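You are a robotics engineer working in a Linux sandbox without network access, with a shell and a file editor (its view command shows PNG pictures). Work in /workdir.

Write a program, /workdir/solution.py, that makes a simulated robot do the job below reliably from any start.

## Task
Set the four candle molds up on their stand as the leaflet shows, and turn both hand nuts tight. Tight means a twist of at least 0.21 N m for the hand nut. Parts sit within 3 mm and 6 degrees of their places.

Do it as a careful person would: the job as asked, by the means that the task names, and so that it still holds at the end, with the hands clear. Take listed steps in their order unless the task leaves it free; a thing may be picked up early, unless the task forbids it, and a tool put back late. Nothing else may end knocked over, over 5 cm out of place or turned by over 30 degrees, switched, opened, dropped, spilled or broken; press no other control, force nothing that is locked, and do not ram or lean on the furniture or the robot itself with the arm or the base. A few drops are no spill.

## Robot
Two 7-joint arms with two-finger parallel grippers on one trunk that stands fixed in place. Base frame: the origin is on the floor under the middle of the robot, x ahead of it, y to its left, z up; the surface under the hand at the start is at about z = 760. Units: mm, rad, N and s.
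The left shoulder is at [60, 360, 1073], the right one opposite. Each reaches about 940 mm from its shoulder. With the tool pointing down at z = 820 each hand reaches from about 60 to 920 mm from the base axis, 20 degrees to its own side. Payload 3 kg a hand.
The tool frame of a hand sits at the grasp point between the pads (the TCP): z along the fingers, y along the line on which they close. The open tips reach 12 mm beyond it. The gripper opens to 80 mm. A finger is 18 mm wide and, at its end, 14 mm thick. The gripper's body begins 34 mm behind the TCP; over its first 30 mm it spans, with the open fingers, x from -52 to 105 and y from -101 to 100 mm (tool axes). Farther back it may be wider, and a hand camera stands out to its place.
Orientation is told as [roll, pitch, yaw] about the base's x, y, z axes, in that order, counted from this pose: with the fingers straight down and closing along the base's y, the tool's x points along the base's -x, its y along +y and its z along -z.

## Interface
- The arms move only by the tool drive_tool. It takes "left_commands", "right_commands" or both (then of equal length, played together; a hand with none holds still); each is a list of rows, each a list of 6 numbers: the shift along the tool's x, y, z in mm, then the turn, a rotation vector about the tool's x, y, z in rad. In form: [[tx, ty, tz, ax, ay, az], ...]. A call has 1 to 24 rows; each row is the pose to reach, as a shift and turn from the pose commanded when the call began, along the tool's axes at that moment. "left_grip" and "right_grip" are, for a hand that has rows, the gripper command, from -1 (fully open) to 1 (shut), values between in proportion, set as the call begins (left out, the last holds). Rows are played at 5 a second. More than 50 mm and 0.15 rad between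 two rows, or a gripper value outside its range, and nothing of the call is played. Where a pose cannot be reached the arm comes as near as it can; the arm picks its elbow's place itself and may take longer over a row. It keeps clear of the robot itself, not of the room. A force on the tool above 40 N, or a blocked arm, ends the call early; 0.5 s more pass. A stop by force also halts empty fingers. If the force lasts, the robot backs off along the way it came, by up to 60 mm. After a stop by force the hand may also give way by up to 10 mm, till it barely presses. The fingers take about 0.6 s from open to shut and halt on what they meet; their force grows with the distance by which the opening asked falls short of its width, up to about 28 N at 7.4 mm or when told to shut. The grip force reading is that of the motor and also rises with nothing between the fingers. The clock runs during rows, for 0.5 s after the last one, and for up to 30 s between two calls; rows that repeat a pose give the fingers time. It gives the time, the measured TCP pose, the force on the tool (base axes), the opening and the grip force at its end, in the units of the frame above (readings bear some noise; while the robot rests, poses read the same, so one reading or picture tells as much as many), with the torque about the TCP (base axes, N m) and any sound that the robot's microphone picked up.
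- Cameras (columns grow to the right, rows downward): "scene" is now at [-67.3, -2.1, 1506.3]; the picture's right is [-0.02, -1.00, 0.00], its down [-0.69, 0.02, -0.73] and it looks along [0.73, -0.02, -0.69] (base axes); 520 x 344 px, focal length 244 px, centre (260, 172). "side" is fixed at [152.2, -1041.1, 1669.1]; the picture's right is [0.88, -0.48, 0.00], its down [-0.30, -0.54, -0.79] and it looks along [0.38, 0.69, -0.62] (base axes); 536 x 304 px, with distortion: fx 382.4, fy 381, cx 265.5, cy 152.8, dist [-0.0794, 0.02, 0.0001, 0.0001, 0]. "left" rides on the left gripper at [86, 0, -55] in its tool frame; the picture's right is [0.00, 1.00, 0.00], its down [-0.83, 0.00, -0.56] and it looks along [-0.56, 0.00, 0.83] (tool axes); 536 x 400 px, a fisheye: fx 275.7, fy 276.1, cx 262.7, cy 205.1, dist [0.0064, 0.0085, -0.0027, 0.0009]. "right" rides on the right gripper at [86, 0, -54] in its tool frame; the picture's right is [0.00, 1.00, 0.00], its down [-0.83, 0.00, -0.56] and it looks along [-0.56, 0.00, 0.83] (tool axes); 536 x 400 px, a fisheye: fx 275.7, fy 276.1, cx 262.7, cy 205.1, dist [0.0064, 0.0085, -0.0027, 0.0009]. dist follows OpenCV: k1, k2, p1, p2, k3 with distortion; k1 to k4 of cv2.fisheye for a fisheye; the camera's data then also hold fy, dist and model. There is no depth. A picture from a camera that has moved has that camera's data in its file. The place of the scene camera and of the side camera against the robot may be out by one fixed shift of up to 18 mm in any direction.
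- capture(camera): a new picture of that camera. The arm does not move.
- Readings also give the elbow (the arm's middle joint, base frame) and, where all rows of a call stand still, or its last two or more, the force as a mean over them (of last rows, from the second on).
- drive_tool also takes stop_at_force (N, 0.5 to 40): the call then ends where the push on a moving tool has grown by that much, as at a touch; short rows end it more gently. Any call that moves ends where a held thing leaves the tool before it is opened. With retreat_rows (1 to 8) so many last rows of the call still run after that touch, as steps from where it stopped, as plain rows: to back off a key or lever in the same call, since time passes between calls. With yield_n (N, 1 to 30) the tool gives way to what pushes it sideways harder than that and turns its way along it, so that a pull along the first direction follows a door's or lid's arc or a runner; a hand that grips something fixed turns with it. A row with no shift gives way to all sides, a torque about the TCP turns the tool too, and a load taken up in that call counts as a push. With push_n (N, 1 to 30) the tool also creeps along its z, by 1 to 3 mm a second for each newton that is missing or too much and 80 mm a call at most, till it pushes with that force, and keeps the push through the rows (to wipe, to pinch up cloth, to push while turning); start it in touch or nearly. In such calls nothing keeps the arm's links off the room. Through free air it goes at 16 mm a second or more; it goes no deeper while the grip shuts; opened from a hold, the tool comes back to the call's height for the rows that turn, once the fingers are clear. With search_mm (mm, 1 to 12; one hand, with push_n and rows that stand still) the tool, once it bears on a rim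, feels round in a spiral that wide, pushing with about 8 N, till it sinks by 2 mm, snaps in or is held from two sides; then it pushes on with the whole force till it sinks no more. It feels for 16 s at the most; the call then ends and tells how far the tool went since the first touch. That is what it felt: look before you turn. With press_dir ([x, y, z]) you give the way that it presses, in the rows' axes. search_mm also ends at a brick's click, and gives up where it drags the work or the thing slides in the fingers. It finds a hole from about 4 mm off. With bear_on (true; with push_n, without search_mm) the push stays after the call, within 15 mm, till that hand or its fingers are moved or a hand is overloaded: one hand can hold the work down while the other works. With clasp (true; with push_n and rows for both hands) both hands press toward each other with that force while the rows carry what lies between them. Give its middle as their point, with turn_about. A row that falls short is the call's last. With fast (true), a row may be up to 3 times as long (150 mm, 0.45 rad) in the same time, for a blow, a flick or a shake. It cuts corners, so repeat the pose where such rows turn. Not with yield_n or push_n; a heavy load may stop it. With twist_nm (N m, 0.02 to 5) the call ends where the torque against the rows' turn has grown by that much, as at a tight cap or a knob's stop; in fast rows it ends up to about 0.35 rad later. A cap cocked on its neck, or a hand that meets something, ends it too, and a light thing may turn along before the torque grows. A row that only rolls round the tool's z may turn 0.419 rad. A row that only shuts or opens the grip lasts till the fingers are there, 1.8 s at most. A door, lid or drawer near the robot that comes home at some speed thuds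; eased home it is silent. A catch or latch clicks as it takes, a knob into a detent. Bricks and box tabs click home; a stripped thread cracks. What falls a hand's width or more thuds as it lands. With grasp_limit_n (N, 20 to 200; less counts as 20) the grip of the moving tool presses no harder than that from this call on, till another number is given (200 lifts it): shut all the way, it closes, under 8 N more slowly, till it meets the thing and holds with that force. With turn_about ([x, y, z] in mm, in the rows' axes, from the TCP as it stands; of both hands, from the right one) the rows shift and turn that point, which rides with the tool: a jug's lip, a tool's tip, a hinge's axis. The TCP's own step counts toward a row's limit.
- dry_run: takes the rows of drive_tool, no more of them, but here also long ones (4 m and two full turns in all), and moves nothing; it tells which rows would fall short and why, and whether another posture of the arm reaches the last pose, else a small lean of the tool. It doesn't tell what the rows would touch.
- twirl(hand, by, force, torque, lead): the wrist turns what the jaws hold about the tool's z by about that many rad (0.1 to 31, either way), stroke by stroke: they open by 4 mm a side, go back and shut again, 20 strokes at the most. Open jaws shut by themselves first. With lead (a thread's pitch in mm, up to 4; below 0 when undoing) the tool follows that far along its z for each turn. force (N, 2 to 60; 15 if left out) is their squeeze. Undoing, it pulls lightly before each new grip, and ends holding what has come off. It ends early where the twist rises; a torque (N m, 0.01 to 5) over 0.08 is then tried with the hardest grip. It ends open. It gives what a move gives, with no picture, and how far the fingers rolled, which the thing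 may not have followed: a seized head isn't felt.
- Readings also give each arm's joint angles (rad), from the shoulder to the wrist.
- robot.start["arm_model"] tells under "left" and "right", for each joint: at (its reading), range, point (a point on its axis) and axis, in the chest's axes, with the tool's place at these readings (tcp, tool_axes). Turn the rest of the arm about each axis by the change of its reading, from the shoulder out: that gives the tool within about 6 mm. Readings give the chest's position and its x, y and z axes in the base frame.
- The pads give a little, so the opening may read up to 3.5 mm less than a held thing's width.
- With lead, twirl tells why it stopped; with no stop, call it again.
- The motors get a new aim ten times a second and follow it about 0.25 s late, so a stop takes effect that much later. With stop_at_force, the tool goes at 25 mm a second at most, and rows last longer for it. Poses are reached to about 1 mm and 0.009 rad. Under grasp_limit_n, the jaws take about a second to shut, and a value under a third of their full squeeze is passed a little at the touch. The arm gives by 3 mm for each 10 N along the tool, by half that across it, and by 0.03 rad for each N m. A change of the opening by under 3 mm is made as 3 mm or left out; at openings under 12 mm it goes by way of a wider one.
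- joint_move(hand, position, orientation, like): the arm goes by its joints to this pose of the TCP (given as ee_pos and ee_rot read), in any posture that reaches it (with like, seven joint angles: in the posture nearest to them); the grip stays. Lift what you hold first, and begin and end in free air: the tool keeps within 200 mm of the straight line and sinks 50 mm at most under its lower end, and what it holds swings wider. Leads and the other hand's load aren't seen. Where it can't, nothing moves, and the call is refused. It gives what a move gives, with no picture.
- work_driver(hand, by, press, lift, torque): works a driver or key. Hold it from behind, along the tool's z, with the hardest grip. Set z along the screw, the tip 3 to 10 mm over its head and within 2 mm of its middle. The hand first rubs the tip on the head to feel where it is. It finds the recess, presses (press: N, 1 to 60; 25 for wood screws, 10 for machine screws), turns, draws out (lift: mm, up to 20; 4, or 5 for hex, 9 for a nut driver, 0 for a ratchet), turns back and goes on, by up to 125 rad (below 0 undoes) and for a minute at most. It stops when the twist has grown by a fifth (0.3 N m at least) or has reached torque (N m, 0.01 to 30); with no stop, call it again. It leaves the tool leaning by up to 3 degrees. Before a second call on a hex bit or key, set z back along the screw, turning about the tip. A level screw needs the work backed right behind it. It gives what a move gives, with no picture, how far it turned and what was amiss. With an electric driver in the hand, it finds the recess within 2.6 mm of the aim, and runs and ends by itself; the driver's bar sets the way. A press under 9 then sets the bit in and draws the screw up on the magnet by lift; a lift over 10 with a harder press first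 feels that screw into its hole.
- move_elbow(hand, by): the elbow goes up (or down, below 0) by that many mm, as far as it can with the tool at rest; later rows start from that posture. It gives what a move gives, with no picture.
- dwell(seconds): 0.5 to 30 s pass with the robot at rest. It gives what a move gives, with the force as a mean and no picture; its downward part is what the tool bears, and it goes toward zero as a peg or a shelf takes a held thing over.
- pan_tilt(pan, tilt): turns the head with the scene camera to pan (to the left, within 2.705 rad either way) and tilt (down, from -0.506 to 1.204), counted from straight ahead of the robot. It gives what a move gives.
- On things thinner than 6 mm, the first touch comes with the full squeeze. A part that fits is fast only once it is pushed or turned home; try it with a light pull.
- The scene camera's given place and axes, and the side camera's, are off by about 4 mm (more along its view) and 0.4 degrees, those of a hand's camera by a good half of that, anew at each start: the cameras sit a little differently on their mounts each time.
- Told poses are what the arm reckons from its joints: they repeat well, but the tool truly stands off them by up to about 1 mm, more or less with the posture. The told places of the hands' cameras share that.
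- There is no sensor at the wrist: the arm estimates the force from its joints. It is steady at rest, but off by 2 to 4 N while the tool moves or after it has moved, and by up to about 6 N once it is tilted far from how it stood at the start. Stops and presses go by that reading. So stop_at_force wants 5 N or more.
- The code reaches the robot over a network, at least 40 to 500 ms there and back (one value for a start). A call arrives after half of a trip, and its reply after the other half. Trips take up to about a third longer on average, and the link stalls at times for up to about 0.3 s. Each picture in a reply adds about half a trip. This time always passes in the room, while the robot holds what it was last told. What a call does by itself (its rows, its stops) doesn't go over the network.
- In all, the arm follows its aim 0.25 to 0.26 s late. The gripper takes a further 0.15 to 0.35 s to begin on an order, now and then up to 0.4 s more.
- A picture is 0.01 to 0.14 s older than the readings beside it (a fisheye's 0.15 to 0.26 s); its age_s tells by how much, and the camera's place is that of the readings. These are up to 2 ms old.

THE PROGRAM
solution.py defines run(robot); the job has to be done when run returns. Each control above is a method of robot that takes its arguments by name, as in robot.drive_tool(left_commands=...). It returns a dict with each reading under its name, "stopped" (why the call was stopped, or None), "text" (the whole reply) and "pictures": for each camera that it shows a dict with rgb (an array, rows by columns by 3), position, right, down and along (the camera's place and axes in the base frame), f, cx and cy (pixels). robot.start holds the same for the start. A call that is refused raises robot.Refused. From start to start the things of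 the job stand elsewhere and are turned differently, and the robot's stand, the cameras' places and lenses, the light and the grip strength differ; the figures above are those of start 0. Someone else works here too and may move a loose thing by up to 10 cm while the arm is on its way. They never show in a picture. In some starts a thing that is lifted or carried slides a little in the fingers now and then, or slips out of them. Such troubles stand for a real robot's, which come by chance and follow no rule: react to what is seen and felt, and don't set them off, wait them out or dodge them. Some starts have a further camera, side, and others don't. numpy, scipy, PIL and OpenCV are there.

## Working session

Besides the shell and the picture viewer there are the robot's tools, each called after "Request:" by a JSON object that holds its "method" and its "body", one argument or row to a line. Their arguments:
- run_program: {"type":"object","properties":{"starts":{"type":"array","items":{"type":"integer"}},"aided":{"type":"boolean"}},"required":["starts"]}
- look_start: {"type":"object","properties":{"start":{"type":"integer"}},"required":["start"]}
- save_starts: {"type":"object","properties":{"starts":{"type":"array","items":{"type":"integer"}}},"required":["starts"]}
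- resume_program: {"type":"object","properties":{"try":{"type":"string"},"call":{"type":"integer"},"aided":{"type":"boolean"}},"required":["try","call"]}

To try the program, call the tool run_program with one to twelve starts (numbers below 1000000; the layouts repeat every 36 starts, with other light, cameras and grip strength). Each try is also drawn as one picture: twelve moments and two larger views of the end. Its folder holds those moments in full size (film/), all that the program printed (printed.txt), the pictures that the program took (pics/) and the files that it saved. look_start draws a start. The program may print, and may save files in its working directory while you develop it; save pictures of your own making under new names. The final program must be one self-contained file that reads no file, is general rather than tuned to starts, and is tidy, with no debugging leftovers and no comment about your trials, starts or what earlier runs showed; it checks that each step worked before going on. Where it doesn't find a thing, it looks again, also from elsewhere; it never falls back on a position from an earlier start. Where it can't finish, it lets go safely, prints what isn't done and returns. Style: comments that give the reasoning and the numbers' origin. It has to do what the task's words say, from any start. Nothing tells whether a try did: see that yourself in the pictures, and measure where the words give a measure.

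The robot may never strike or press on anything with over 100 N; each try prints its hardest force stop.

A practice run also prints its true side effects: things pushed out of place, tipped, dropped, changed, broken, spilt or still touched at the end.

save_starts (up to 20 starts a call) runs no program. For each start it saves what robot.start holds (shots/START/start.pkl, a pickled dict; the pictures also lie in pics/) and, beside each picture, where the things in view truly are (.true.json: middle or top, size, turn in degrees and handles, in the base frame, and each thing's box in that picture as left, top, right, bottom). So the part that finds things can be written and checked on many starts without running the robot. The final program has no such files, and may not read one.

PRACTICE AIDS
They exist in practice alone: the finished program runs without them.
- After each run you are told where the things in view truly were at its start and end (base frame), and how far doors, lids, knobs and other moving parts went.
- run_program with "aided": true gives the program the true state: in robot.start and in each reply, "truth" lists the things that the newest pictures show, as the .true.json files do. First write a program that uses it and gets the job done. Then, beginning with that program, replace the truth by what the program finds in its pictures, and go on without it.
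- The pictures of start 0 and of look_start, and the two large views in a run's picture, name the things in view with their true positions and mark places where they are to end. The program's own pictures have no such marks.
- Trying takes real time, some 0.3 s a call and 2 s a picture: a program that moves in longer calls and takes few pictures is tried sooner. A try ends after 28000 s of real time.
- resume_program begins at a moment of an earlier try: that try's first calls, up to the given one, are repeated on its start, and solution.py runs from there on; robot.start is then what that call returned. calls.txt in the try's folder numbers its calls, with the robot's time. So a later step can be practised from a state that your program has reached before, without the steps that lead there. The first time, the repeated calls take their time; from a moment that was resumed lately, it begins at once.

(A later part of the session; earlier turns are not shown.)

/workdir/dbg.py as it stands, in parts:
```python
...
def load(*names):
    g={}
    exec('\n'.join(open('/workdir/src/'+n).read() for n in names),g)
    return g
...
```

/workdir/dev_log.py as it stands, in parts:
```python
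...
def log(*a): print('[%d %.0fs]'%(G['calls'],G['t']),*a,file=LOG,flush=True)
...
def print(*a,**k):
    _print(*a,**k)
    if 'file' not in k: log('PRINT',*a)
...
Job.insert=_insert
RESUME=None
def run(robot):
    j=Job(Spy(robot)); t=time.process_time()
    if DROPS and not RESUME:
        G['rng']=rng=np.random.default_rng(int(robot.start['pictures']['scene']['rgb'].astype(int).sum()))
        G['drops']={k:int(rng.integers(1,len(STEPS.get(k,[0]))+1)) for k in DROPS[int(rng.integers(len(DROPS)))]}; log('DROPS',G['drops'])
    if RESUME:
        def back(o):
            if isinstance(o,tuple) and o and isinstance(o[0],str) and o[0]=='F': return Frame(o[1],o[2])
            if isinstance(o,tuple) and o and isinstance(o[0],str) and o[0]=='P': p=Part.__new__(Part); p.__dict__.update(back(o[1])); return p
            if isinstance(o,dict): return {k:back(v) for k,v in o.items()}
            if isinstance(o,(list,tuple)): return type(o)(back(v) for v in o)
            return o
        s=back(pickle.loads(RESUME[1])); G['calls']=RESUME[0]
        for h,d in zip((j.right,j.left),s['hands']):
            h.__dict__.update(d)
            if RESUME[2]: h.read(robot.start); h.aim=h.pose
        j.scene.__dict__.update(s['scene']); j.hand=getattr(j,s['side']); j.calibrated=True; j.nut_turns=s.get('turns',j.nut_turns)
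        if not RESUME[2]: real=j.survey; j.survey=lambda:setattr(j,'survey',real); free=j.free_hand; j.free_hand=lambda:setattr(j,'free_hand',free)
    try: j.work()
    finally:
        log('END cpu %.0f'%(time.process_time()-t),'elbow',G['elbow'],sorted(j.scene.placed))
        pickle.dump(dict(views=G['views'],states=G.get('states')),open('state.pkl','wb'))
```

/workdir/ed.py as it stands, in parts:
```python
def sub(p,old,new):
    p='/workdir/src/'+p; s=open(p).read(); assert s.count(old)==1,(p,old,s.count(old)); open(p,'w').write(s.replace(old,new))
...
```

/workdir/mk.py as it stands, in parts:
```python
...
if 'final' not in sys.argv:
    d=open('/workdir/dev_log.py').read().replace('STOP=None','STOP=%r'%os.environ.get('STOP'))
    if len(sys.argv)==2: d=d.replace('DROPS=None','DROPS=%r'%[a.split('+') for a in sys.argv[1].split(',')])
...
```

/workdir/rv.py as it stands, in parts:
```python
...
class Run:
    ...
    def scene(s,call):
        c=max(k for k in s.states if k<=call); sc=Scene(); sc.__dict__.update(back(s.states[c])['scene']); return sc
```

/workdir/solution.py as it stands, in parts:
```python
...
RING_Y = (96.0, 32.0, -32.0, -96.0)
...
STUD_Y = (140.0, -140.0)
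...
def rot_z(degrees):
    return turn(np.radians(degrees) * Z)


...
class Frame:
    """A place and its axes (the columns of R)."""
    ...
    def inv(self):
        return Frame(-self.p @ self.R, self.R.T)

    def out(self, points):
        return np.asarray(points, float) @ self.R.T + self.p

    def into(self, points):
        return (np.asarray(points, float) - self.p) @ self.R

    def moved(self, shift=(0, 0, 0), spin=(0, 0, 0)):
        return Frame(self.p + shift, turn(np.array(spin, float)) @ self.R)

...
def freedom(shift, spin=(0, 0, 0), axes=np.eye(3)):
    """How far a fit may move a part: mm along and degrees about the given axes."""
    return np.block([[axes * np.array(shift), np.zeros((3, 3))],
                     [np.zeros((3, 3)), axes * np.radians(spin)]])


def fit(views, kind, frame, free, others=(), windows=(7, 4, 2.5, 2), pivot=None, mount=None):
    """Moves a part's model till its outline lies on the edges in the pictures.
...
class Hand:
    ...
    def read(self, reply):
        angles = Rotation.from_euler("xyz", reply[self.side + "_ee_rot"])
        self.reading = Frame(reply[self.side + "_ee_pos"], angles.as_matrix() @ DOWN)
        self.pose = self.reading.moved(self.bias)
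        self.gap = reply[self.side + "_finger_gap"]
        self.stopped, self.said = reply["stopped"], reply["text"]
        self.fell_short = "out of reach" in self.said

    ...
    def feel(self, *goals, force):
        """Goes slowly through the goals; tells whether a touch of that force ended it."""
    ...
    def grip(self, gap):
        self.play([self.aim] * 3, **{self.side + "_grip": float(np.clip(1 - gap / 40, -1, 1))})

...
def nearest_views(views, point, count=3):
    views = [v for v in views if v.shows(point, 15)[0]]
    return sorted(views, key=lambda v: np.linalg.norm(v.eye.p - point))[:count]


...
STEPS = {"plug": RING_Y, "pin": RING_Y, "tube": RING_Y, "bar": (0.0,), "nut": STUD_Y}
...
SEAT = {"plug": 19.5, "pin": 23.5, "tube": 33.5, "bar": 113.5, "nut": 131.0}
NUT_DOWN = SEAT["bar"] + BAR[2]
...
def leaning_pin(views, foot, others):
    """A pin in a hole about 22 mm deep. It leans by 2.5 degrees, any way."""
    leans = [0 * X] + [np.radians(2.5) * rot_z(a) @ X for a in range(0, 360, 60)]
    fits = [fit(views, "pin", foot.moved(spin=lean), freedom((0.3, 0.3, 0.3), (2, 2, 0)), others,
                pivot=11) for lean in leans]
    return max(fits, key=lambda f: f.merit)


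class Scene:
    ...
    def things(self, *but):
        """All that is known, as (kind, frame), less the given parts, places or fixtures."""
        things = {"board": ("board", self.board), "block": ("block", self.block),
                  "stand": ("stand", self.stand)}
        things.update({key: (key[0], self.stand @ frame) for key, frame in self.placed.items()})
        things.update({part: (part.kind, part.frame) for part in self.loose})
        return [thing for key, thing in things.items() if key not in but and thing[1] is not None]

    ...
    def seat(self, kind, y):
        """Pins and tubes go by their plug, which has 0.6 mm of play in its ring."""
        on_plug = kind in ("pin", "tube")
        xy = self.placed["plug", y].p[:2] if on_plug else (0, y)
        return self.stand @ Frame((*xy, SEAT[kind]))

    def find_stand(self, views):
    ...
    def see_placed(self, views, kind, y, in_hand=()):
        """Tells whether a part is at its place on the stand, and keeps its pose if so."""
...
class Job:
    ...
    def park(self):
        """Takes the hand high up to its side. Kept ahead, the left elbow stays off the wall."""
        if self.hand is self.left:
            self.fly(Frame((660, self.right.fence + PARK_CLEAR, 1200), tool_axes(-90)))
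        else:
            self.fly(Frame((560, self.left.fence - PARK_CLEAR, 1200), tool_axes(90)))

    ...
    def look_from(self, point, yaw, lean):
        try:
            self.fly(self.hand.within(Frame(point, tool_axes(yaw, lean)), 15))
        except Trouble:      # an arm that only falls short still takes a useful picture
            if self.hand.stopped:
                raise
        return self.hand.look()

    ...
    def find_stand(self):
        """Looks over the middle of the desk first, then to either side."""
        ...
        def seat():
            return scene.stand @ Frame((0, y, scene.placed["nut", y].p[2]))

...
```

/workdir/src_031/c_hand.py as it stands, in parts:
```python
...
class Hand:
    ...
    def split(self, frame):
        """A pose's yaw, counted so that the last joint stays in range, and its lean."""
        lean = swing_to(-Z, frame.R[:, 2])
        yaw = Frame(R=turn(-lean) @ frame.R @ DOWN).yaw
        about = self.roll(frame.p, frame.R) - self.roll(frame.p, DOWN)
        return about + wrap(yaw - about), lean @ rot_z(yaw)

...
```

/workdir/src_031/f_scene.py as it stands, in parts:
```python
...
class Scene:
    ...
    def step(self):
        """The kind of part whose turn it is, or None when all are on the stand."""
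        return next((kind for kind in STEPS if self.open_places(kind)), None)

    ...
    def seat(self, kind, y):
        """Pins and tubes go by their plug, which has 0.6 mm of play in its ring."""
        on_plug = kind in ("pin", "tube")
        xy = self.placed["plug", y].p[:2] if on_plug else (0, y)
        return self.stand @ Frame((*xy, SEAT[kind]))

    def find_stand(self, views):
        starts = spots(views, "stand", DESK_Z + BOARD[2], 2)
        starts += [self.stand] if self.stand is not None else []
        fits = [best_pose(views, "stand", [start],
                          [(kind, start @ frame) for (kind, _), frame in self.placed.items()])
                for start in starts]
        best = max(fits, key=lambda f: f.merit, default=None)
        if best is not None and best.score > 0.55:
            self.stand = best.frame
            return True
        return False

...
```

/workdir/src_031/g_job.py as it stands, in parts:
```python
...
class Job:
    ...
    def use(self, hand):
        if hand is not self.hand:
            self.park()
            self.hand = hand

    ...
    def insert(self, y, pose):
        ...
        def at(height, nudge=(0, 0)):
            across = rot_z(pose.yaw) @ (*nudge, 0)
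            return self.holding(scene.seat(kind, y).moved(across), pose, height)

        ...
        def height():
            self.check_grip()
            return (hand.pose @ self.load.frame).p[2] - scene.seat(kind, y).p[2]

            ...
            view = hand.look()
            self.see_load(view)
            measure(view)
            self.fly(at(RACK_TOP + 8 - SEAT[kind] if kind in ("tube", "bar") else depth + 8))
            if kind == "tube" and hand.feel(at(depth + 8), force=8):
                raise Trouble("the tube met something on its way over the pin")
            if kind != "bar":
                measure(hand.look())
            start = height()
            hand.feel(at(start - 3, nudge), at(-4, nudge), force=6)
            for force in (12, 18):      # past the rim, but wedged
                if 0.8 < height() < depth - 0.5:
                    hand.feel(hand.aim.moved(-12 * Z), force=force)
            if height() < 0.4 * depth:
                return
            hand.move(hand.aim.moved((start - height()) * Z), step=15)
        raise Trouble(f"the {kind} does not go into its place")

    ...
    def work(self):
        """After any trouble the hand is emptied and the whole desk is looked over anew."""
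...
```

```bash
cd /workdir && cat > t43.py <<'E'
import numpy as np
# end truth as reported: plugs, pins, tubes, bar, nuts (x, y); heights were 804, 857, 846, 891, 904-905 throughout
D={
216:([828,-169,811,22,822,-105,816,-41],[811,20,817,-42,829,-169,821,-107],[828,-169,817,-40,811,22,822,-105],[818,-72],[805,66,831,-213]),
221:([798,-128,797,-63,798,-191,797,-255],[797,-65,798,-125,798,-193,797,-253],[798,-63,798,-191,796,-255,797,-128],[797,-160],[798,-299,797,-19]),
226:([799,-306,799,-115,799,-178,799,-242],[798,-117,799,-304,799,-181,800,-240],[799,-307,800,-179,800,-242,799,-114],[798,-210],[798,-71,798,-351]),
231:([798,-128,797,-64,799,-191,800,-256],[798,-66,798,-130,800,-191,800,-256],[799,-192,798,-63,799,-256,799,-128],[798,-161],[799,-300,796,-20]),
233:([797,-29,798,33,797,-94,797,-158],[799,32,797,-31,797,-156,797,-96],[798,-94,796,-157,799,33,797,-29],[797,-61],[796,-202,798,78]),
238:([794,-63,798,-255,796,-192,795,-127],[793,-65,795,-129,794,-193,799,-253],[795,-127,796,-191,798,-255,794,-62],[794,-159],[798,-299,791,-19]),
241:([799,-91,800,-156,799,36,799,-29],[797,34,799,-89,802,-154,797,-28],[801,-156,799,36,800,-92,800,-29],[798,-59],[798,80,799,-200]),
243:([799,-256,796,-64,799,-192,798,-128],[796,-66,798,-130,800,-190,800,-254],[800,-256,796,-64,799,-192,799,-128],[797,-159],[800,-300,795,-20]),
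245:([794,-63,799,-255,798,-190,797,-126],[796,-63,798,-124,800,-189,800,-253],[794,-63,798,-255,798,-191,797,-126],[795,-159],[800,-299,793,-19]),
248:([801,-78,801,-14,801,-143,801,-206],[803,-17,800,-76,801,-141,800,-204],[802,-15,801,-142,800,-206,802,-79],[800,-109],[800,-250,801,30]),
250:([798,-78,799,-14,798,-141,798,-205],[800,-16,797,-80,796,-204,798,-139],[799,-14,798,-142,798,-205,798,-78],[797,-109],[798,30,797,-250]),
251:([797,-242,798,-306,797,-178,797,-114],[797,-116,798,-303,797,-176,798,-240],[798,-114,799,-305,797,-178,798,-242],[796,-209],[799,-350,796,-70])}
R=[-96,-32,32,96]
for s,d in D.items():
    P=[np.array(sorted(np.reshape(a,(-1,2)).tolist(),key=lambda p:p[1]),float) for a in d]
    A=np.vstack([P[0],P[2]]); t=np.array(R*2,float); c=A.mean(0); u=(A-c).T@t; u/=np.linalg.norm(u)
    print(s,' '.join('%s %.1f'%(n,np.linalg.norm(p-(c+np.outer(y,u)),axis=1).max()) for n,p,y in zip(('plug','pin','tube','bar','nut'),P,(R,R,R,[0],[-140,140]))))
E
python3 t43.py; ls shots | head -3; f=$(ls shots/*/pics/*right*.true.json shots/*/*right*.true.json 2>/dev/null | head -1); python3 -c "
import json,sys; d=json.load(open('$f')); d=d if isinstance(d,list) else d.get('things',d); print([t for t in d if 'pin' in t['name']][:2])"
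python3 - <<'E'
import glob,os
from PIL import Image,ImageDraw
W=Image.new('RGB',(4*402,3*300))
for k,d in enumerate(sorted(glob.glob('/workdir/runs/031_*'))):
    fs=sorted((f for f in glob.glob(d+'/pics/*.png')),key=lambda f:int(os.path.basename(f).split('_')[0]))
    im=Image.open(fs[-1]).convert('RGB').rotate(180).resize((402,300)); ImageDraw.Draw(im).text((4,4),d[-3:],fill='yellow'); W.paste(im,(k%4*402,k//4*300))
W.save('/workdir/ends031.png')
E
```

```text
216 plug 0.6 pin 2.5 tube 1.3 bar 1.8 nut 2.0
221 plug 0.9 pin 2.3 tube 1.0 bar 0.8 nut 1.2
226 plug 0.7 pin 2.9 tube 1.0 bar 1.3 nut 1.4
231 plug 0.8 pin 2.3 tube 0.8 bar 1.4 nut 1.2
233 plug 1.1 pin 2.3 tube 1.4 bar 1.0 nut 0.6
238 plug 1.1 pin 3.1 tube 1.0 bar 1.8 nut 1.9
241 plug 1.4 pin 3.2 tube 1.1 bar 2.0 nut 1.6
243 plug 0.9 pin 2.3 tube 1.3 bar 1.6 nut 0.8
245 plug 1.1 pin 3.2 tube 1.1 bar 1.9 nut 0.8
248 plug 0.8 pin 2.9 tube 0.9 bar 1.8 nut 1.0
250 plug 0.7 pin 2.8 tube 0.7 bar 1.4 nut 1.0
251 plug 0.8 pin 2.9 tube 1.2 bar 1.8 nut 0.9
0
1
10
[{'name': 'wick pin', 'centre': [860.0, -373.0, 837.0], 'size': [13.0, 13.0, 122.0], 'yaw': -90.0, 'tilt': 2, 'foot_top_z': [776.0, 898.0], 'box': [221, 242, 232, 290]}, {'name': 'wick pin', 'centre': [858.0, -428.0, 837.0], 'size': [13.0, 13.0, 122.0], 'yaw': -90.0, 'tilt': 2, 'foot_top_z': [776.0, 898.0], 'box': [184, 241, 201, 286]}]
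```

View /workdir/ends031.png

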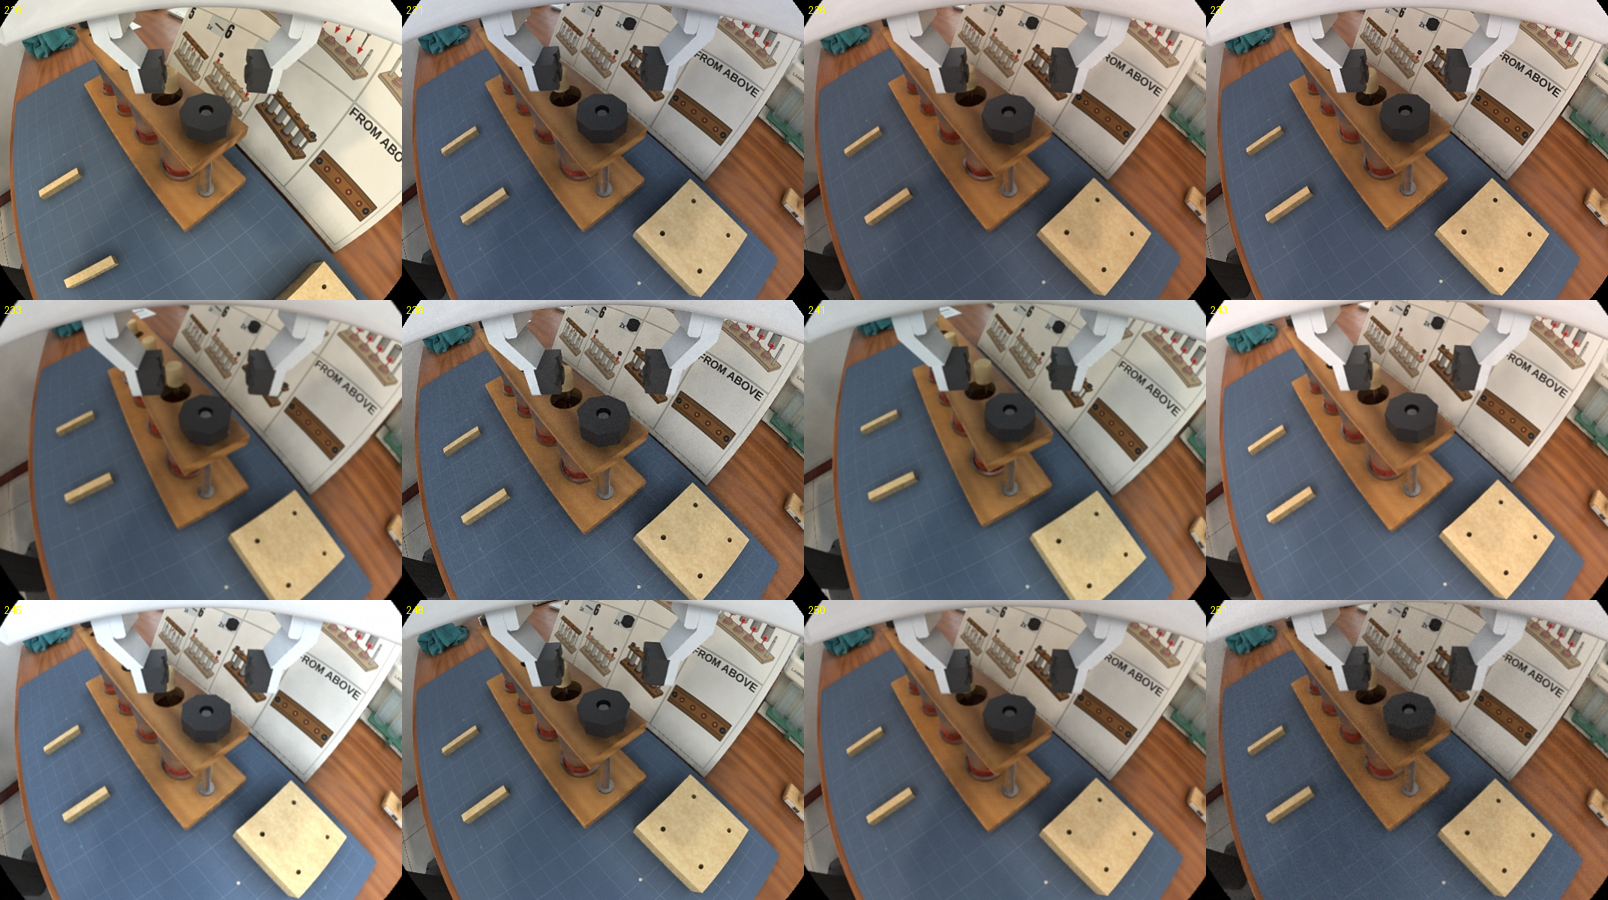

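```bash
cd /workdir && cat final_031.py > solution.py && cat >> solution.py <<'E'


def run(robot):
    j = Job(robot); j.hand = j.right; sc = j.scene
    for kind in ("plug", "tube", "bar"):
        for y in STEPS[kind]:
            sc.placed[kind, y] = Frame((0, y, SEAT[kind]))
    j.hand.grip(80); j.find_stand()
    views = [j.look_from(sc.stand.out((dx, y, 185)), yaw, lean) for dx, y, yaw, lean in
             ((-40, -96, 0, 0), (-10, -130, 70, 0), (-40, -32, 0, 10), (-10, -60, 70, 0), (-10, 10, 60, 0), (-40, 32, 0, 10),
              (-40, 96, 0, 0), (-30, 110, -50, 0), (-20, 30, -50, 0), (-20, -50, -50, 0))]
    f = fit(views, "stand", sc.stand, freedom((6, 6, 4), (0, 0, 2)), sc.things("stand"), (8, 6, 4, 2.5, 2, 2), mount=Frame())
    sc.stand = f.frame
    for v in views:
        v.eye = v.told @ f.mount
    print("stand", f.frame.p.round(1), round(f.frame.yaw, 2), round(f.score, 2))
    for y in RING_Y:
        near = nearest_views(views, sc.stand.out((0, y, 137)), 6)
        sc.see_placed(near, "plug", y); plug = sc.placed["plug", y].p - [0, y, SEAT["plug"]]
        pin = leaning_pin(near, sc.seat("pin", y), sc.things())
        rel = sc.stand.inv() @ pin.frame
        off = [np.linalg.norm(rel.out(h * Z) - [0, y, SEAT["pin"] + h]).round(2) for h in (0, 61)]
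        print(y, "plug", plug.round(2), "pin foot/middle", *off, (rel.out(61 * Z)[:2] - [0, y]).round(2), "tilt %.2f score %.2f/%d" % (rel.tilt, pin.score, pin.count))
    j.park()
E
for s in 238 241 245; do tail -1 runs/031_start$s/calls.txt; done; for d in runs/031_*; do echo -n "$(basename $d): $(grep -c twirl $d/calls.txt) twirls; "; done
```

```text
392 1112.6 s drive_tool
496 1362.0 s drive_tool
416 1110.8 s drive_tool
031_start216: 8 twirls; 031_start221: 8 twirls; 031_start226: 7 twirls; 031_start231: 7 twirls; 031_start233: 8 twirls; 031_start238: 7 twirls; 031_start241: 8 twirls; 031_start243: 7 twirls; 031_start245: 8 twirls; 031_start248: 8 twirls; 031_start250: 8 twirls; 031_start251: 8 twirls; 
```

Request:
{"method": "resume_program", "body": {
  "try": "031_start245",
  "call": 416
}}

```text
start 245: the program ran to its end; ended at 1148 s after 24 calls; force stops 0; side effects: none; picture: runs/032_start245/film.png
truly, at the start (base frame, mm): mold plug middle [743.0, 213.0, 781.0], turned 10.0 degrees; wick pin middle [860.0, -373.0, 837.0], turned -90.0 degrees; mold tube middle [865.0, 55.0, 812.0], turned -90.0 degrees; mold plug middle [720.0, 130.0, 784.0], turned -90.0 degrees; wick pin middle [858.0, -428.0, 837.0], turned -90.0 degrees; mold tube middle [839.0, 185.0, 812.0], turned -72.0 degrees; mold plug middle [578.0, 85.0, 784.0], turned -172.0 degrees; wick pin middle [812.0, -373.0, 837.0], turned -90.0 degrees; mold tube middle [782.0, 41.0, 812.0], turned -177.0 degrees; mold plug middle [642.0, 189.0, 784.0], turned 161.0 degrees; wick pin middle [811.0, -428.0, 837.0], turned -90.0 degrees; mold tube middle [795.0, 130.0, 812.0], turned -90.0 degrees; clamp bar middle [670.0, -160.0, 789.0], turned -90.0 degrees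; hand nut middle [708.0, -399.0, 780.0], turned 125.0 degrees; hand nut middle [666.0, -502.0, 780.0], turned -33.0 degrees; teal t-shirt middle [691.0, 489.0, 791.0], its own corners (two of the hem, then the upper outer ends) [[659.0, 478.0, 769.0], [685.0, 471.0, 761.0], [749.0, 403.0, 761.0], [664.0, 589.0, 762.0]], the middle of its top edge [735.0, 506.0, 762.0], 21% lying open
truly, at the end (base frame, mm): mold plug middle [794.0, -63.0, 804.0], turned -65.0 degrees; wick pin middle [796.0, -63.0, 857.0], turned -87.0 degrees; mold tube middle [794.0, -63.0, 846.0], turned 10.0 degrees; mold plug middle [799.0, -255.0, 804.0], turned -129.0 degrees; wick pin middle [798.0, -124.0, 857.0], turned -98.0 degrees; mold tube middle [798.0, -255.0, 846.0], turned 138.0 degrees; mold plug middle [798.0, -190.0, 804.0], turned 163.0 degrees; wick pin middle [800.0, -189.0, 857.0], turned -71.0 degrees; mold tube middle [798.0, -191.0, 846.0], turned 145.0 degrees; mold plug middle [797.0, -126.0, 804.0], turned 52.0 degrees; wick pin middle [800.0, -253.0, 857.0], turned -57.0 degrees; mold tube middle [797.0, -126.0, 846.0], turned -118.0 degrees; clamp bar middle [795.0, -159.0, 891.0], turned -89.0 degrees; hand nut middle [800.0, -299.0, 904.0], turned 119.0 degrees; hand nut middle [793.0, -19.0, 904.0], turned 124.0 degrees; teal t-shirt middle [691.0, 489.0, 791.0], its own corners (two of the hem, then the upper outer ends) [[659.0, 478.0, 769.0], [685.0, 471.0, 761.0], [749.0, 403.0, 761.0], [664.0, 589.0, 762.0]], the middle of its top edge [735.0, 506.0, 762.0], 21% lying open
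stand [ 796.8 -157.7  771.5] 1.34 0.88
96.0 plug [-0.31 -0.09 -0.1 ] pin foot/middle 0.43 2.2 [ 2.13 -0.54] tilt 2.32 score 0.85/209
32.0 plug [-0.08  0.19 -0.03] pin foot/middle 0.58 3.12 [2.06 2.35] tilt 3.08 score 0.86/224
-32.0 plug [-0.29  0.26 -0.07] pin foot/middle 0.4 2.97 [2.26 1.93] tilt 2.91 score 0.92/234
-96.0 plug [-0.53  0.   -0.08] pin foot/middle 0.32 2.27 [0.49 2.22] tilt 2.37 score 0.97/233
```

```bash
cd /workdir && cp solution.py measure_pins.py && cp final_031.py solution.py && grep -h "placed pin" runs/021*/log.txt runs/030*/log.txt | grep True | sed -e 's/.*tilt //' | awk -F/ '{print $2}' | sort | uniq -c; for s in 200 213; do grep -E "MOVE pin|placed pin|feel 6|load " runs/030_start$s/log.txt | awk '/MOVE pin/{p=1} p' | head -17 | cut -c1-170; done; cat >> t43.py <<'E'
M=[]
for s,d in D.items():
    P=[np.array(sorted(np.reshape(a,(-1,2)).tolist(),key=lambda p:p[1]),float) for a in d]
    M+=list(np.linalg.norm(P[1]-(P[0]+P[2])/2,axis=1))
M=np.sort(M); print(M.round(1)); print(M[M>1.3].mean(),M[M>1.3].std())
E
python3 t43.py | tail -5
```

```text
     15 1
     53 2
     22 3
[164 389s] MOVE pin right [ 811.1 -373.5  836.4] -> -32.0 cost 2.7 yaw 40->60 lean -0
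[176 420s]    load [  0.3   0.4 118.6] 0.82/80 [ 800.8 -190.9  936.7] err [-0.2  0.4 -0.3] tilt 0.3/1
[179 427s]    feel 6 True off [0.1 0.3 4.9] gap 12.2 stopped in row 10 (right hand): the force on the tool change
[183 432s]    placed pin -32.0 True [-0.6  0.7 -0. ] 0.82/82 err [-0.1  0.1 -1.2] tilt 2.5/3
[183 432s] MOVE pin right [ 810.4 -428.5  836.5] -> -96.0 cost 0.9 yaw 30->60 lean 0
[194 454s]    load [ -0.3   0.4 119.3] 0.89/80 [ 799.6 -254.9  935.5] err [-0.4  0.3 -0.5] tilt 0.3/1
[197 461s]    feel 6 True off [ 0.4 -0.   4.8] gap 12.2 stopped in row 9 (right hand): the force on the tool changed
[200 464s]    placed pin -96.0 True [ 0.2  0.7 -0. ] 0.90/82 err [-0.   0.5 -1.3] tilt 2.3/2
[200 464s] MOVE pin right [ 857.5 -428.5  836.6] -> 32.0 cost 1.7 yaw 130->120 lean -7
[211 487s]    load [-14.9   0.4 117.8] 0.88/80 [ 801.4 -126.6  937.9] err [-0.7 -0.  -0.1] tilt 0.4/1
[214 493s]    feel 6 True off [ 0.3 -0.   4.6] gap 12.2 stopped in row 10 (right hand): the force on the tool change
[217 496s]    placed pin 32.0 True [ 0.4  0.8 -0.1] 0.89/80 err [-0.1  0.1 -0.8] tilt 1.4/1
[217 496s] MOVE pin right [ 859.8 -373.5  836.6] -> 96.0 cost 2.4 yaw 140->140 lean -15
[228 518s]    load [-30.5   0.4 113.8] 0.85/78 [800.4 -63.6 936.3] err [-0.3 -0.1  0.3] tilt 0.5/1
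[231 524s]    feel 6 True off [ 0.5 -0.   4.4] gap 12.2 stopped in row 9 (right hand): the force on the tool changed
[234 528s]    placed pin 96.0 True [ 0.1  0.5 -0. ] 0.95/80 err [ 0.3  0.5 -0.6] tilt 2.5/2
[246 559s]    load [-29.7   0.4  75.9] 0.52/119 [ 801.1 -255.5  937.7] err [ 0.3 -0.4  0.7] tilt 0.4/1
[171 361s] MOVE pin right [ 812.2 -372.8  837.5] -> -32.0 cost 0.8 yaw 40->60 lean 0
[183 390s]    load [  0.7   0.4 118.6] 0.84/80 [ 801.1 -191.8  939.2] err [0.3 0.9 0.2] tilt 0.3/0
[186 395s]    feel 6 True off [0.4 0.2 4.1] gap 11.5 stopped in row 9 (right hand): the force on the tool changed
[189 398s]    placed pin -32.0 True [ 0.9  0.5 -0. ] 0.80/82 err [0.5 1.1 0.1] tilt 1.3/1
[189 398s] MOVE pin right [ 811.4 -427.8  837.6] -> -96.0 cost 0.9 yaw 30->60 lean 0
[200 419s]    load [ -0.7  -0.8 118.6] 0.84/80 [ 801.6 -255.6  937.4] err [0.  0.5 0.4] tilt 0.5/1
[203 424s]    feel 6 True off [0.2 0.3 4.3] gap 11.9 stopped in row 9 (right hand): the force on the tool changed
[206 427s]    placed pin -96.0 True [ 0.5 -0.3 -0. ] 0.83/82 err [ 0.7  0.9 -0.1] tilt 2.4/3
[206 427s] MOVE pin right [ 858.7 -427.9  837.6] -> 32.0 cost 1.9 yaw 130->130 lean -7
[217 449s]    load [-14.2   0.4 117.7] 0.85/80 [ 799.8 -128.6  937.3] err [0.8 0.5 0.3] tilt 0.0/1
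[220 454s]    feel 6 True off [-0.2  0.5  4.3] gap 11.9 stopped in row 9 (right hand): the force on the tool changed
[223 457s]    placed pin 32.0 True [ 0.6 -0.2 -0. ] 0.90/80 err [ 0.8  0.  -0.2] tilt 2.4/2
[223 457s] MOVE pin right [ 860.9 -373.   837.6] -> 96.0 cost 2.4 yaw 140->140 lean -15
[234 476s]    load [-29.7   0.  115. ] 0.83/78 [800.  -64.2 936.7] err [1.1 0.2 0.7] tilt 0.4/1
[237 482s]    feel 6 True off [-0.3  0.6  4.5] gap 11.9 stopped in row 9 (right hand): the force on the tool changed
[240 485s]    placed pin 96.0 True [ 0.5  0.4 -0. ] 0.89/80 err [0.7 1.1 0.2] tilt 0.5/1
[251 510s]    load [-47.4  -0.1  64.7] 0.67/131 [ 801.1 -191.3  938.5] err [0.3 0.6 1.5] tilt 0.3/1
251 plug 0.8 pin 2.9 tube 1.2 bar 1.8 nut 0.9
[0.5 1.  1.1 1.1 1.5 1.6 1.6 2.  2.  2.  2.  2.  2.  2.  2.1 2.1 2.1 2.1
 2.1 2.1 2.1 2.1 2.1 2.1 2.2 2.2 2.2 2.2 2.2 2.2 2.2 2.5 2.5 2.5 2.5 2.5
 2.5 2.5 2.5 2.5 2.5 2.7 2.7 2.7 2.8 2.9 2.9 3. ]
2.2706097307587076 0.3503434621809862
```

```bash
cd /workdir && cat final_031.py > solution.py && cat >> solution.py <<'E'


def run(robot):
    j = Job(robot); j.hand = j.right; sc = j.scene
    for kind in ("plug", "tube", "bar"):
        for y in STEPS[kind]:
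            sc.placed[kind, y] = Frame((0, y, SEAT[kind]))
    j.hand.grip(80); j.find_stand()
    views = [j.look_from(sc.stand.out((dx, y, 185)), yaw, lean) for dx, y, yaw, lean in
             ((-40, -130, 0, 0), (-10, -150, 70, 0), (0, -110, 150, -20), (-40, -64, 0, 10), (-10, -80, 70, 0), (0, -40, 150, -20),
              (-10, -10, 70, 0), (0, 30, 150, -25), (-40, 0, 0, 10), (-20, 60, 70, -10), (-40, 64, 0, 0), (-50, 130, 0, -5),
              (-40, 130, -50, -5), (-20, 50, -50, 0), (-20, -30, -50, 0), (-20, -110, -50, 0))]
    f = fit(views, "stand", sc.stand, freedom((6, 6, 4), (0, 0, 2)), sc.things("stand"), (8, 6, 4, 2.5, 2, 2), mount=Frame())
    sc.stand = f.frame
    for v in views:
        v.eye = v.told @ f.mount
    print("stand", f.frame.p.round(1), round(f.frame.yaw, 2), round(f.score, 2))
    nuts = []
    for y in STUD_Y:
        near = nearest_views(views, sc.stand.out((0, y, 137)), 6)
        n = max((fit(near, "nut", sc.stand @ Frame((0, y, NUT_DOWN), rot_z(a)), freedom((2, 2, 2), (0, 0, 12)), sc.things(), (6, 4, 2.5, 2))
                 for a in (0, 15, 30)), key=lambda n: n.merit)
        nuts.append(sc.stand.into(n.frame.p) - [0, y, NUT_DOWN]); print("nut", y, nuts[-1].round(2), round(n.score, 2))
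    for y in RING_Y:
        near = nearest_views(views, sc.stand.out((0, y, 137)), 8)
        sc.see_placed(near, "plug", y); plug = sc.placed["plug", y].p - [0, y, SEAT["plug"]]
        pin = leaning_pin(near, sc.seat("pin", y), sc.things())
        rel = sc.stand.inv() @ pin.frame; mid = rel.out(61 * Z)[:2] - [0, y]
        bias = (nuts[1] + (nuts[0] - nuts[1]) * (y + 140) / 280)[:2] * (84.5 - 18) / (132 - 18)
        print(y, "plug", plug[:2].round(2), "middle", mid.round(2), "%.2f; by the nuts %.2f; tilt %.2f score %.2f" % (
            np.linalg.norm(mid), np.linalg.norm(mid - bias), rel.tilt, pin.score))
    j.park()
E
cp solution.py measure_pins.py
```

```text
(no output)
```

Request:
{"method": "resume_program", "body": {
  "try": "031_start245",
  "call": 416
}}

```text
start 245: the program ran to its end; ended at 1174 s after 36 calls; force stops 0; side effects: none; picture: runs/033_start245/film.png
truly, at the start (base frame, mm): mold plug middle [743.0, 213.0, 781.0], turned 10.0 degrees; wick pin middle [860.0, -373.0, 837.0], turned -90.0 degrees; mold tube middle [865.0, 55.0, 812.0], turned -90.0 degrees; mold plug middle [720.0, 130.0, 784.0], turned -90.0 degrees; wick pin middle [858.0, -428.0, 837.0], turned -90.0 degrees; mold tube middle [839.0, 185.0, 812.0], turned -72.0 degrees; mold plug middle [578.0, 85.0, 784.0], turned -172.0 degrees; wick pin middle [812.0, -373.0, 837.0], turned -90.0 degrees; mold tube middle [782.0, 41.0, 812.0], turned -177.0 degrees; mold plug middle [642.0, 189.0, 784.0], turned 161.0 degrees; wick pin middle [811.0, -428.0, 837.0], turned -90.0 degrees; mold tube middle [795.0, 130.0, 812.0], turned -90.0 degrees; clamp bar middle [670.0, -160.0, 789.0], turned -90.0 degrees; hand nut middle [708.0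, -399.0, 780.0], turned 125.0 degrees; hand nut middle [666.0, -502.0, 780.0], turned -33.0 degrees; teal t-shirt middle [691.0, 489.0, 791.0], its own corners (two of the hem, then the upper outer ends) [[659.0, 478.0, 769.0], [685.0, 471.0, 761.0], [749.0, 403.0, 761.0], [664.0, 589.0, 762.0]], the middle of its top edge [735.0, 506.0, 762.0], 21% lying open
truly, at the end (base frame, mm): mold plug middle [794.0, -63.0, 804.0], turned -65.0 degrees; mold tube middle [794.0, -63.0, 846.0], turned 10.0 degrees; mold plug middle [799.0, -255.0, 804.0], turned -129.0 degrees; wick pin middle [798.0, -124.0, 857.0], turned -98.0 degrees; mold tube middle [798.0, -255.0, 846.0], turned 138.0 degrees; mold plug middle [798.0, -190.0, 804.0], turned 163.0 degrees; wick pin middle [800.0, -189.0, 857.0], turned -71.0 degrees; mold tube middle [798.0, -191.0, 846.0], turned 145.0 degrees; mold plug middle [797.0, -126.0, 804.0], turned 52.0 degrees; wick pin middle [800.0, -253.0, 857.0], turned -57.0 degrees; mold tube middle [797.0, -126.0, 846.0], turned -118.0 degrees; clamp bar middle [795.0, -159.0, 891.0], turned -89.0 degrees; hand nut middle [800.0, -299.0, 904.0], turned 119.0 degrees; hand nut middle [793.0, -19.0, 904.0], turned 124.0 degrees; teal t-shirt middle [691.0, 489.0, 791.0], its own corners (two of the hem, then the upper outer ends) [[659.0, 478.0, 769.0], [685.0, 471.0, 761.0], [749.0, 403.0, 761.0], [664.0, 589.0, 762.0]], the middle of its top edge [735.0, 506.0, 762.0], 21% lying open
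stand [ 796.8 -157.6  771.3] 1.38 0.91
nut 140.0 [-0.27 -0.19  0.37] 0.75
nut -140.0 [-0.28  0.22  0.77] 0.75
96.0 plug [-0.48 -0.18] middle [ 1.84 -0.77] 2.00; by the nuts 2.12; tilt 2.21 score 0.79
32.0 plug [-0.21  0.29] middle [1.88 2.24] 2.93; by the nuts 3.04; tilt 2.72 score 0.83
-32.0 plug [-0.05 -0.08] middle [2.28 1.55] 2.76; by the nuts 2.87; tilt 2.72 score 0.71
-96.0 plug [ 0.02 -0.05] middle [0.26 2.02] 2.03; by the nuts 1.97; tilt 2.21 score 0.76
```

Request:
{"method": "resume_program", "body": {
  "try": "031_start241",
  "call": 496
}}

```text
start 241: the program ran to its end; ended at 1430 s after 36 calls; force stops 0; side effects: none; picture: runs/034_start241/film.png
truly, at the start (base frame, mm): mold plug middle [720.0, 155.0, 784.0], turned -90.0 degrees; wick pin middle [860.0, -273.0, 837.0], turned -90.0 degrees; mold tube middle [877.0, 218.0, 812.0], turned 79.0 degrees; mold plug middle [720.0, 230.0, 784.0], turned -90.0 degrees; wick pin middle [858.0, -328.0, 837.0], turned -90.0 degrees; mold tube middle [783.0, 194.0, 812.0], turned -24.0 degrees; mold plug middle [650.0, 193.0, 784.0], turned -105.0 degrees; wick pin middle [812.0, -273.0, 837.0], turned -90.0 degrees; mold tube middle [707.0, 303.0, 812.0], turned 67.0 degrees; mold plug middle [565.0, 230.0, 780.0], turned 172.0 degrees; wick pin middle [811.0, -328.0, 837.0], turned -90.0 degrees; mold tube middle [800.0, 266.0, 812.0], turned -175.0 degrees; clamp bar middle [670.0, -60.0, 789.0], turned -90.0 degrees; hand nut middle [733.0, -255.0, 780.0], turned -47.0 degrees; hand nut middle [703.0, -383.0, 780.0], turned 72.0 degrees; teal t-shirt middle [691.0, 589.0, 791.0], its own corners (two of the hem, then the upper outer ends) [[659.0, 578.0, 769.0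], [685.0, 571.0, 761.0], [749.0, 503.0, 761.0], [664.0, 689.0, 762.0]], the middle of its top edge [735.0, 606.0, 762.0], 21% lying open
truly, at the end (base frame, mm): mold plug middle [799.0, -91.0, 804.0], turned -149.0 degrees; wick pin middle [797.0, 34.0, 857.0], turned -43.0 degrees; mold tube middle [801.0, -156.0, 846.0], turned -65.0 degrees; mold plug middle [800.0, -156.0, 804.0], turned 179.0 degrees; wick pin middle [799.0, -89.0, 857.0], turned -83.0 degrees; mold tube middle [799.0, 36.0, 846.0], turned 177.0 degrees; mold plug middle [799.0, 36.0, 804.0], turned -125.0 degrees; wick pin middle [802.0, -154.0, 857.0], turned -72.0 degrees; mold tube middle [800.0, -92.0, 846.0], turned 47.0 degrees; mold plug middle [799.0, -29.0, 804.0], turned 3.0 degrees; wick pin middle [797.0, -28.0, 857.0], turned -5.0 degrees; mold tube middle [800.0, -29.0, 846.0], turned 95.0 degrees; clamp bar middle [798.0, -59.0, 891.0], turned -90.0 degrees; hand nut middle [798.0, 80.0, 904.0], turned -83.0 degrees; hand nut middle [799.0, -200.0, 904.0], turned 82.0 degrees; teal t-shirt middle [691.0, 589.0, 791.0], its own corners (two of the hem, then the upper outer ends) [[659.0, 578.0, 769.0], [685.0, 571.0, 761.0], [749.0, 503.0, 761.0], [664.0, 689.0, 762.0]], the middle of its top edge [735.0, 606.0, 762.0], 21% lying open
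stand [798.9 -60.5 773.2] 0.19 0.91
nut 140.0 [0.21 0.05 0.24] 0.72
nut -140.0 [-0.36  0.22  0.39] 0.82
96.0 plug [-0.05 -0.07] middle [-1.23 -1.69] 2.09; by the nuts 2.17; tilt 2.39 score 0.86
32.0 plug [ 0.13 -0.1 ] middle [-1.6   0.73] 1.76; by the nuts 1.73; tilt 2.02 score 0.83
-32.0 plug [0.03 0.33] middle [-0.08  3.17] 3.17; by the nuts 3.08; tilt 2.69 score 0.79
-96.0 plug [ 0.04 -0.07] middle [2.2 2. ] 2.98; by the nuts 3.02; tilt 2.89 score 0.84
```

Request:
{"method": "resume_program", "body": {
  "try": "031_start238",
  "call": 392
}}

```text
start 238: the program ran to its end; ended at 1186 s after 36 calls; force stops 0; side effects: none; picture: runs/035_start238/film.png
truly, at the start (base frame, mm): mold plug middle [753.0, 41.0, 784.0], turned 94.0 degrees; wick pin middle [860.0, -373.0, 837.0], turned -90.0 degrees; mold tube middle [747.0, 192.0, 812.0], turned 127.0 degrees; mold plug middle [719.0, 113.0, 784.0], turned 0.0 degrees; wick pin middle [858.0, -428.0, 837.0], turned -90.0 degrees; mold tube middle [818.0, 136.0, 812.0], turned -2.0 degrees; mold plug middle [595.0, 67.0, 784.0], turned -72.0 degrees; wick pin middle [812.0, -373.0, 837.0], turned -90.0 degrees; mold tube middle [846.0, 201.0, 812.0], turned 26.0 degrees; mold plug middle [601.0, -111.0, 784.0], turned -71.0 degrees; wick pin middle [811.0, -428.0, 837.0], turned -90.0 degrees; mold tube middle [860.0, 66.0, 812.0], turned 99.0 degrees; clamp bar middle [670.0, -160.0, 789.0], turned -90.0 degrees; hand nut middle [583.0, -329.0, 780.0], turned 140.0 degrees; hand nut middle [643.0, -517.0, 780.0], turned -109.0 degrees; blue project board middle [740.0, -160.0, 780.0], turned -90.0 degrees
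truly, at the end (base frame, mm): mold plug middle [794.0, -63.0, 804.0], turned 176.0 degrees; wick pin middle [793.0, -65.0, 857.0], turned -103.0 degrees; mold tube middle [795.0, -127.0, 846.0], turned 28.0 degrees; mold plug middle [798.0, -255.0, 804.0], turned -78.0 degrees; wick pin middle [795.0, -129.0, 857.0], turned -97.0 degrees; mold tube middle [796.0, -191.0, 846.0], turned -21.0 degrees; mold plug middle [796.0, -192.0, 804.0], turned -91.0 degrees; wick pin middle [794.0, -193.0, 857.0], turned -72.0 degrees; mold tube middle [798.0, -255.0, 846.0], turned -113.0 degrees; mold plug middle [795.0, -127.0, 804.0], turned -18.0 degrees; wick pin middle [799.0, -253.0, 857.0], turned -60.0 degrees; mold tube middle [794.0, -62.0, 846.0], turned -140.0 degrees; clamp bar middle [794.0, -159.0, 891.0], turned -89.0 degrees; hand nut middle [798.0, -299.0, 904.0], turned 131.0 degrees; hand nut middle [791.0, -19.0, 905.0], turned 101.0 degrees; teal t-shirt middle [691.0, 489.0, 791.0], its own corners (two of the hem, then the upper outer ends) [[659.0, 478.0, 769.0], [685.0, 471.0, 761.0], [749.0, 403.0, 761.0], [664.0, 589.0, 762.0]], the middle of its top edge [735.0, 506.0, 762.0], 21% lying open
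truly, parts that move: top right desk drawer slides from 0 (shut) to 297 (open) mm: 0 at the start, 0 to 0 on the way, 0 at the end
stand [ 793.6 -158.3  770.7] 1.46 0.9
nut 140.0 [ 0.25 -0.11  0.82] 0.79
nut -140.0 [-0.02  0.33  0.51] 0.88
96.0 plug [0.04 0.25] middle [ 0.56 -2.14] 2.21; by the nuts 2.16; tilt 2.27 score 0.86
32.0 plug [-0.21  0.27] middle [ 1.04 -1.88] 2.14; by the nuts 2.14; tilt 2.39 score 0.83
-32.0 plug [-0.02 -0.27] middle [-1.61 -2.07] 2.62; by the nuts 2.73; tilt 2.24 score 0.78
-96.0 plug [-0.28  0.12] middle [1.38 2.36] 2.74; by the nuts 2.60; tilt 2.72 score 0.84
```

```bash
cd /workdir && cp final_031.py solution.py && md5sum solution.py
```

```text
c0b892d9d4a48e4f7c4c74d090007349  solution.py
```

```bash
cd /workdir && python3 - <<'E'
from ed import *
sub('g_job.py','''            start = height()
            hand.feel(at(start - 3, nudge), at(-4, nudge), force=6)
''','''            start = height()
            way = [at(start - 3, nudge), at(-4, nudge)]
            if kind == "tube":      # past the plug's 3 mm bevel, it takes the plug along sideways
                shift = scene.against_lean(y)
                way[1:] = at(depth - 3, nudge), at(3, nudge).moved(shift), way[1].moved(shift)
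            hand.feel(*way, force=6)
''')
sub('f_scene.py','''        """Pins and tubes go by their plug, which has 0.6 mm of play in its ring."""''','''        """Pins and tubes go by their plug, which has some play in its ring."""''')
sub('f_scene.py','''    def find_stand(self, views):''','''    def against_lean(self, y):
        """The shift from a tube's seat that draws its plug away from where the pin leans.

        The pin's middle leans out by 2.3 mm, and the plug's 0.8 mm of play would take it past
        the task's 3 mm. The shift is that play, the tube's own 0.3 mm, and a little more.
        """
        lean = self.placed["pin", y].R[:, 2] * [1, 1, 0]
        away = -1.3 * lean / max(np.linalg.norm(lean), np.radians(1.5))
        return self.stand.out(away + (0, y, SEAT["tube"])) - self.seat("tube", y).p

    def find_stand(self, views):''')
s=open('dev_log.py').read()
s=s.replace('''RESUME=None
def run(robot):''','''def measure_pins(j):
    sc=j.scene; j.use(j.right); j.hand.grip(80); others=[t for t in sc.things() if t[0] not in ('pin','nut')]; was=dict(sc.placed)
    views=[j.look_from(sc.stand.out((dx,y,185)),yaw,lean) for dx,y,yaw,lean in
        ((-40,-130,0,0),(-10,-150,70,0),(0,-110,150,-20),(-40,-64,0,10),(-10,-80,70,0),(0,-40,150,-20),(-10,-10,70,0),(0,30,150,-25),
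         (-40,0,0,10),(-20,60,70,-10),(-40,64,0,0),(-50,130,0,-5),(-40,130,-50,-5),(-20,50,-50,0),(-20,-30,-50,0),(-20,-110,-50,0))]
    f=fit(views,'stand',sc.stand,freedom((6,6,4),(0,0,2)),sc.things('stand'),(8,6,4,2.5,2,2),mount=j.hand.mount); sc.stand=f.frame
    for v in views: v.eye=v.told@f.mount
    for y in RING_Y:
        near=nearest_views(views,sc.stand.out((0,y,137)),8); sc.see_placed(near,'plug',y)
        rel=sc.stand.inv()@leaning_pin(near,sc.seat('pin',y),sc.things(('pin',y))).frame; mid=rel.out(61*Z)[:2]-[0,y]; a=was['pin',y]
        hd=lambda f:np.degrees(np.arctan2(f.R[1,2],f.R[0,2]))
        log('PIN %+4d middle %.2f | lean at release %.1f toward %.0f, at end %.1f toward %.0f'%(y,np.linalg.norm(mid),a.tilt,hd(a),rel.tilt,hd(rel)))
    j.park()
RESUME=None
def run(robot):''').replace('''    try: j.work()
''','''    try:
        j.work()
        if not j.nut_turns and not j.scene.step(): measure_pins(j)
''')
open('dev_log.py','w').write(s)
E
python3 mk.py && grep -c measure_pins solution.py && grep -n "^DROPS\|^RESUME\|^STOP" solution.py; awk 'length>100' src/*.py
```

```text
2
1827:STOP=None
1833:DROPS=None
1860:RESUME=None
```

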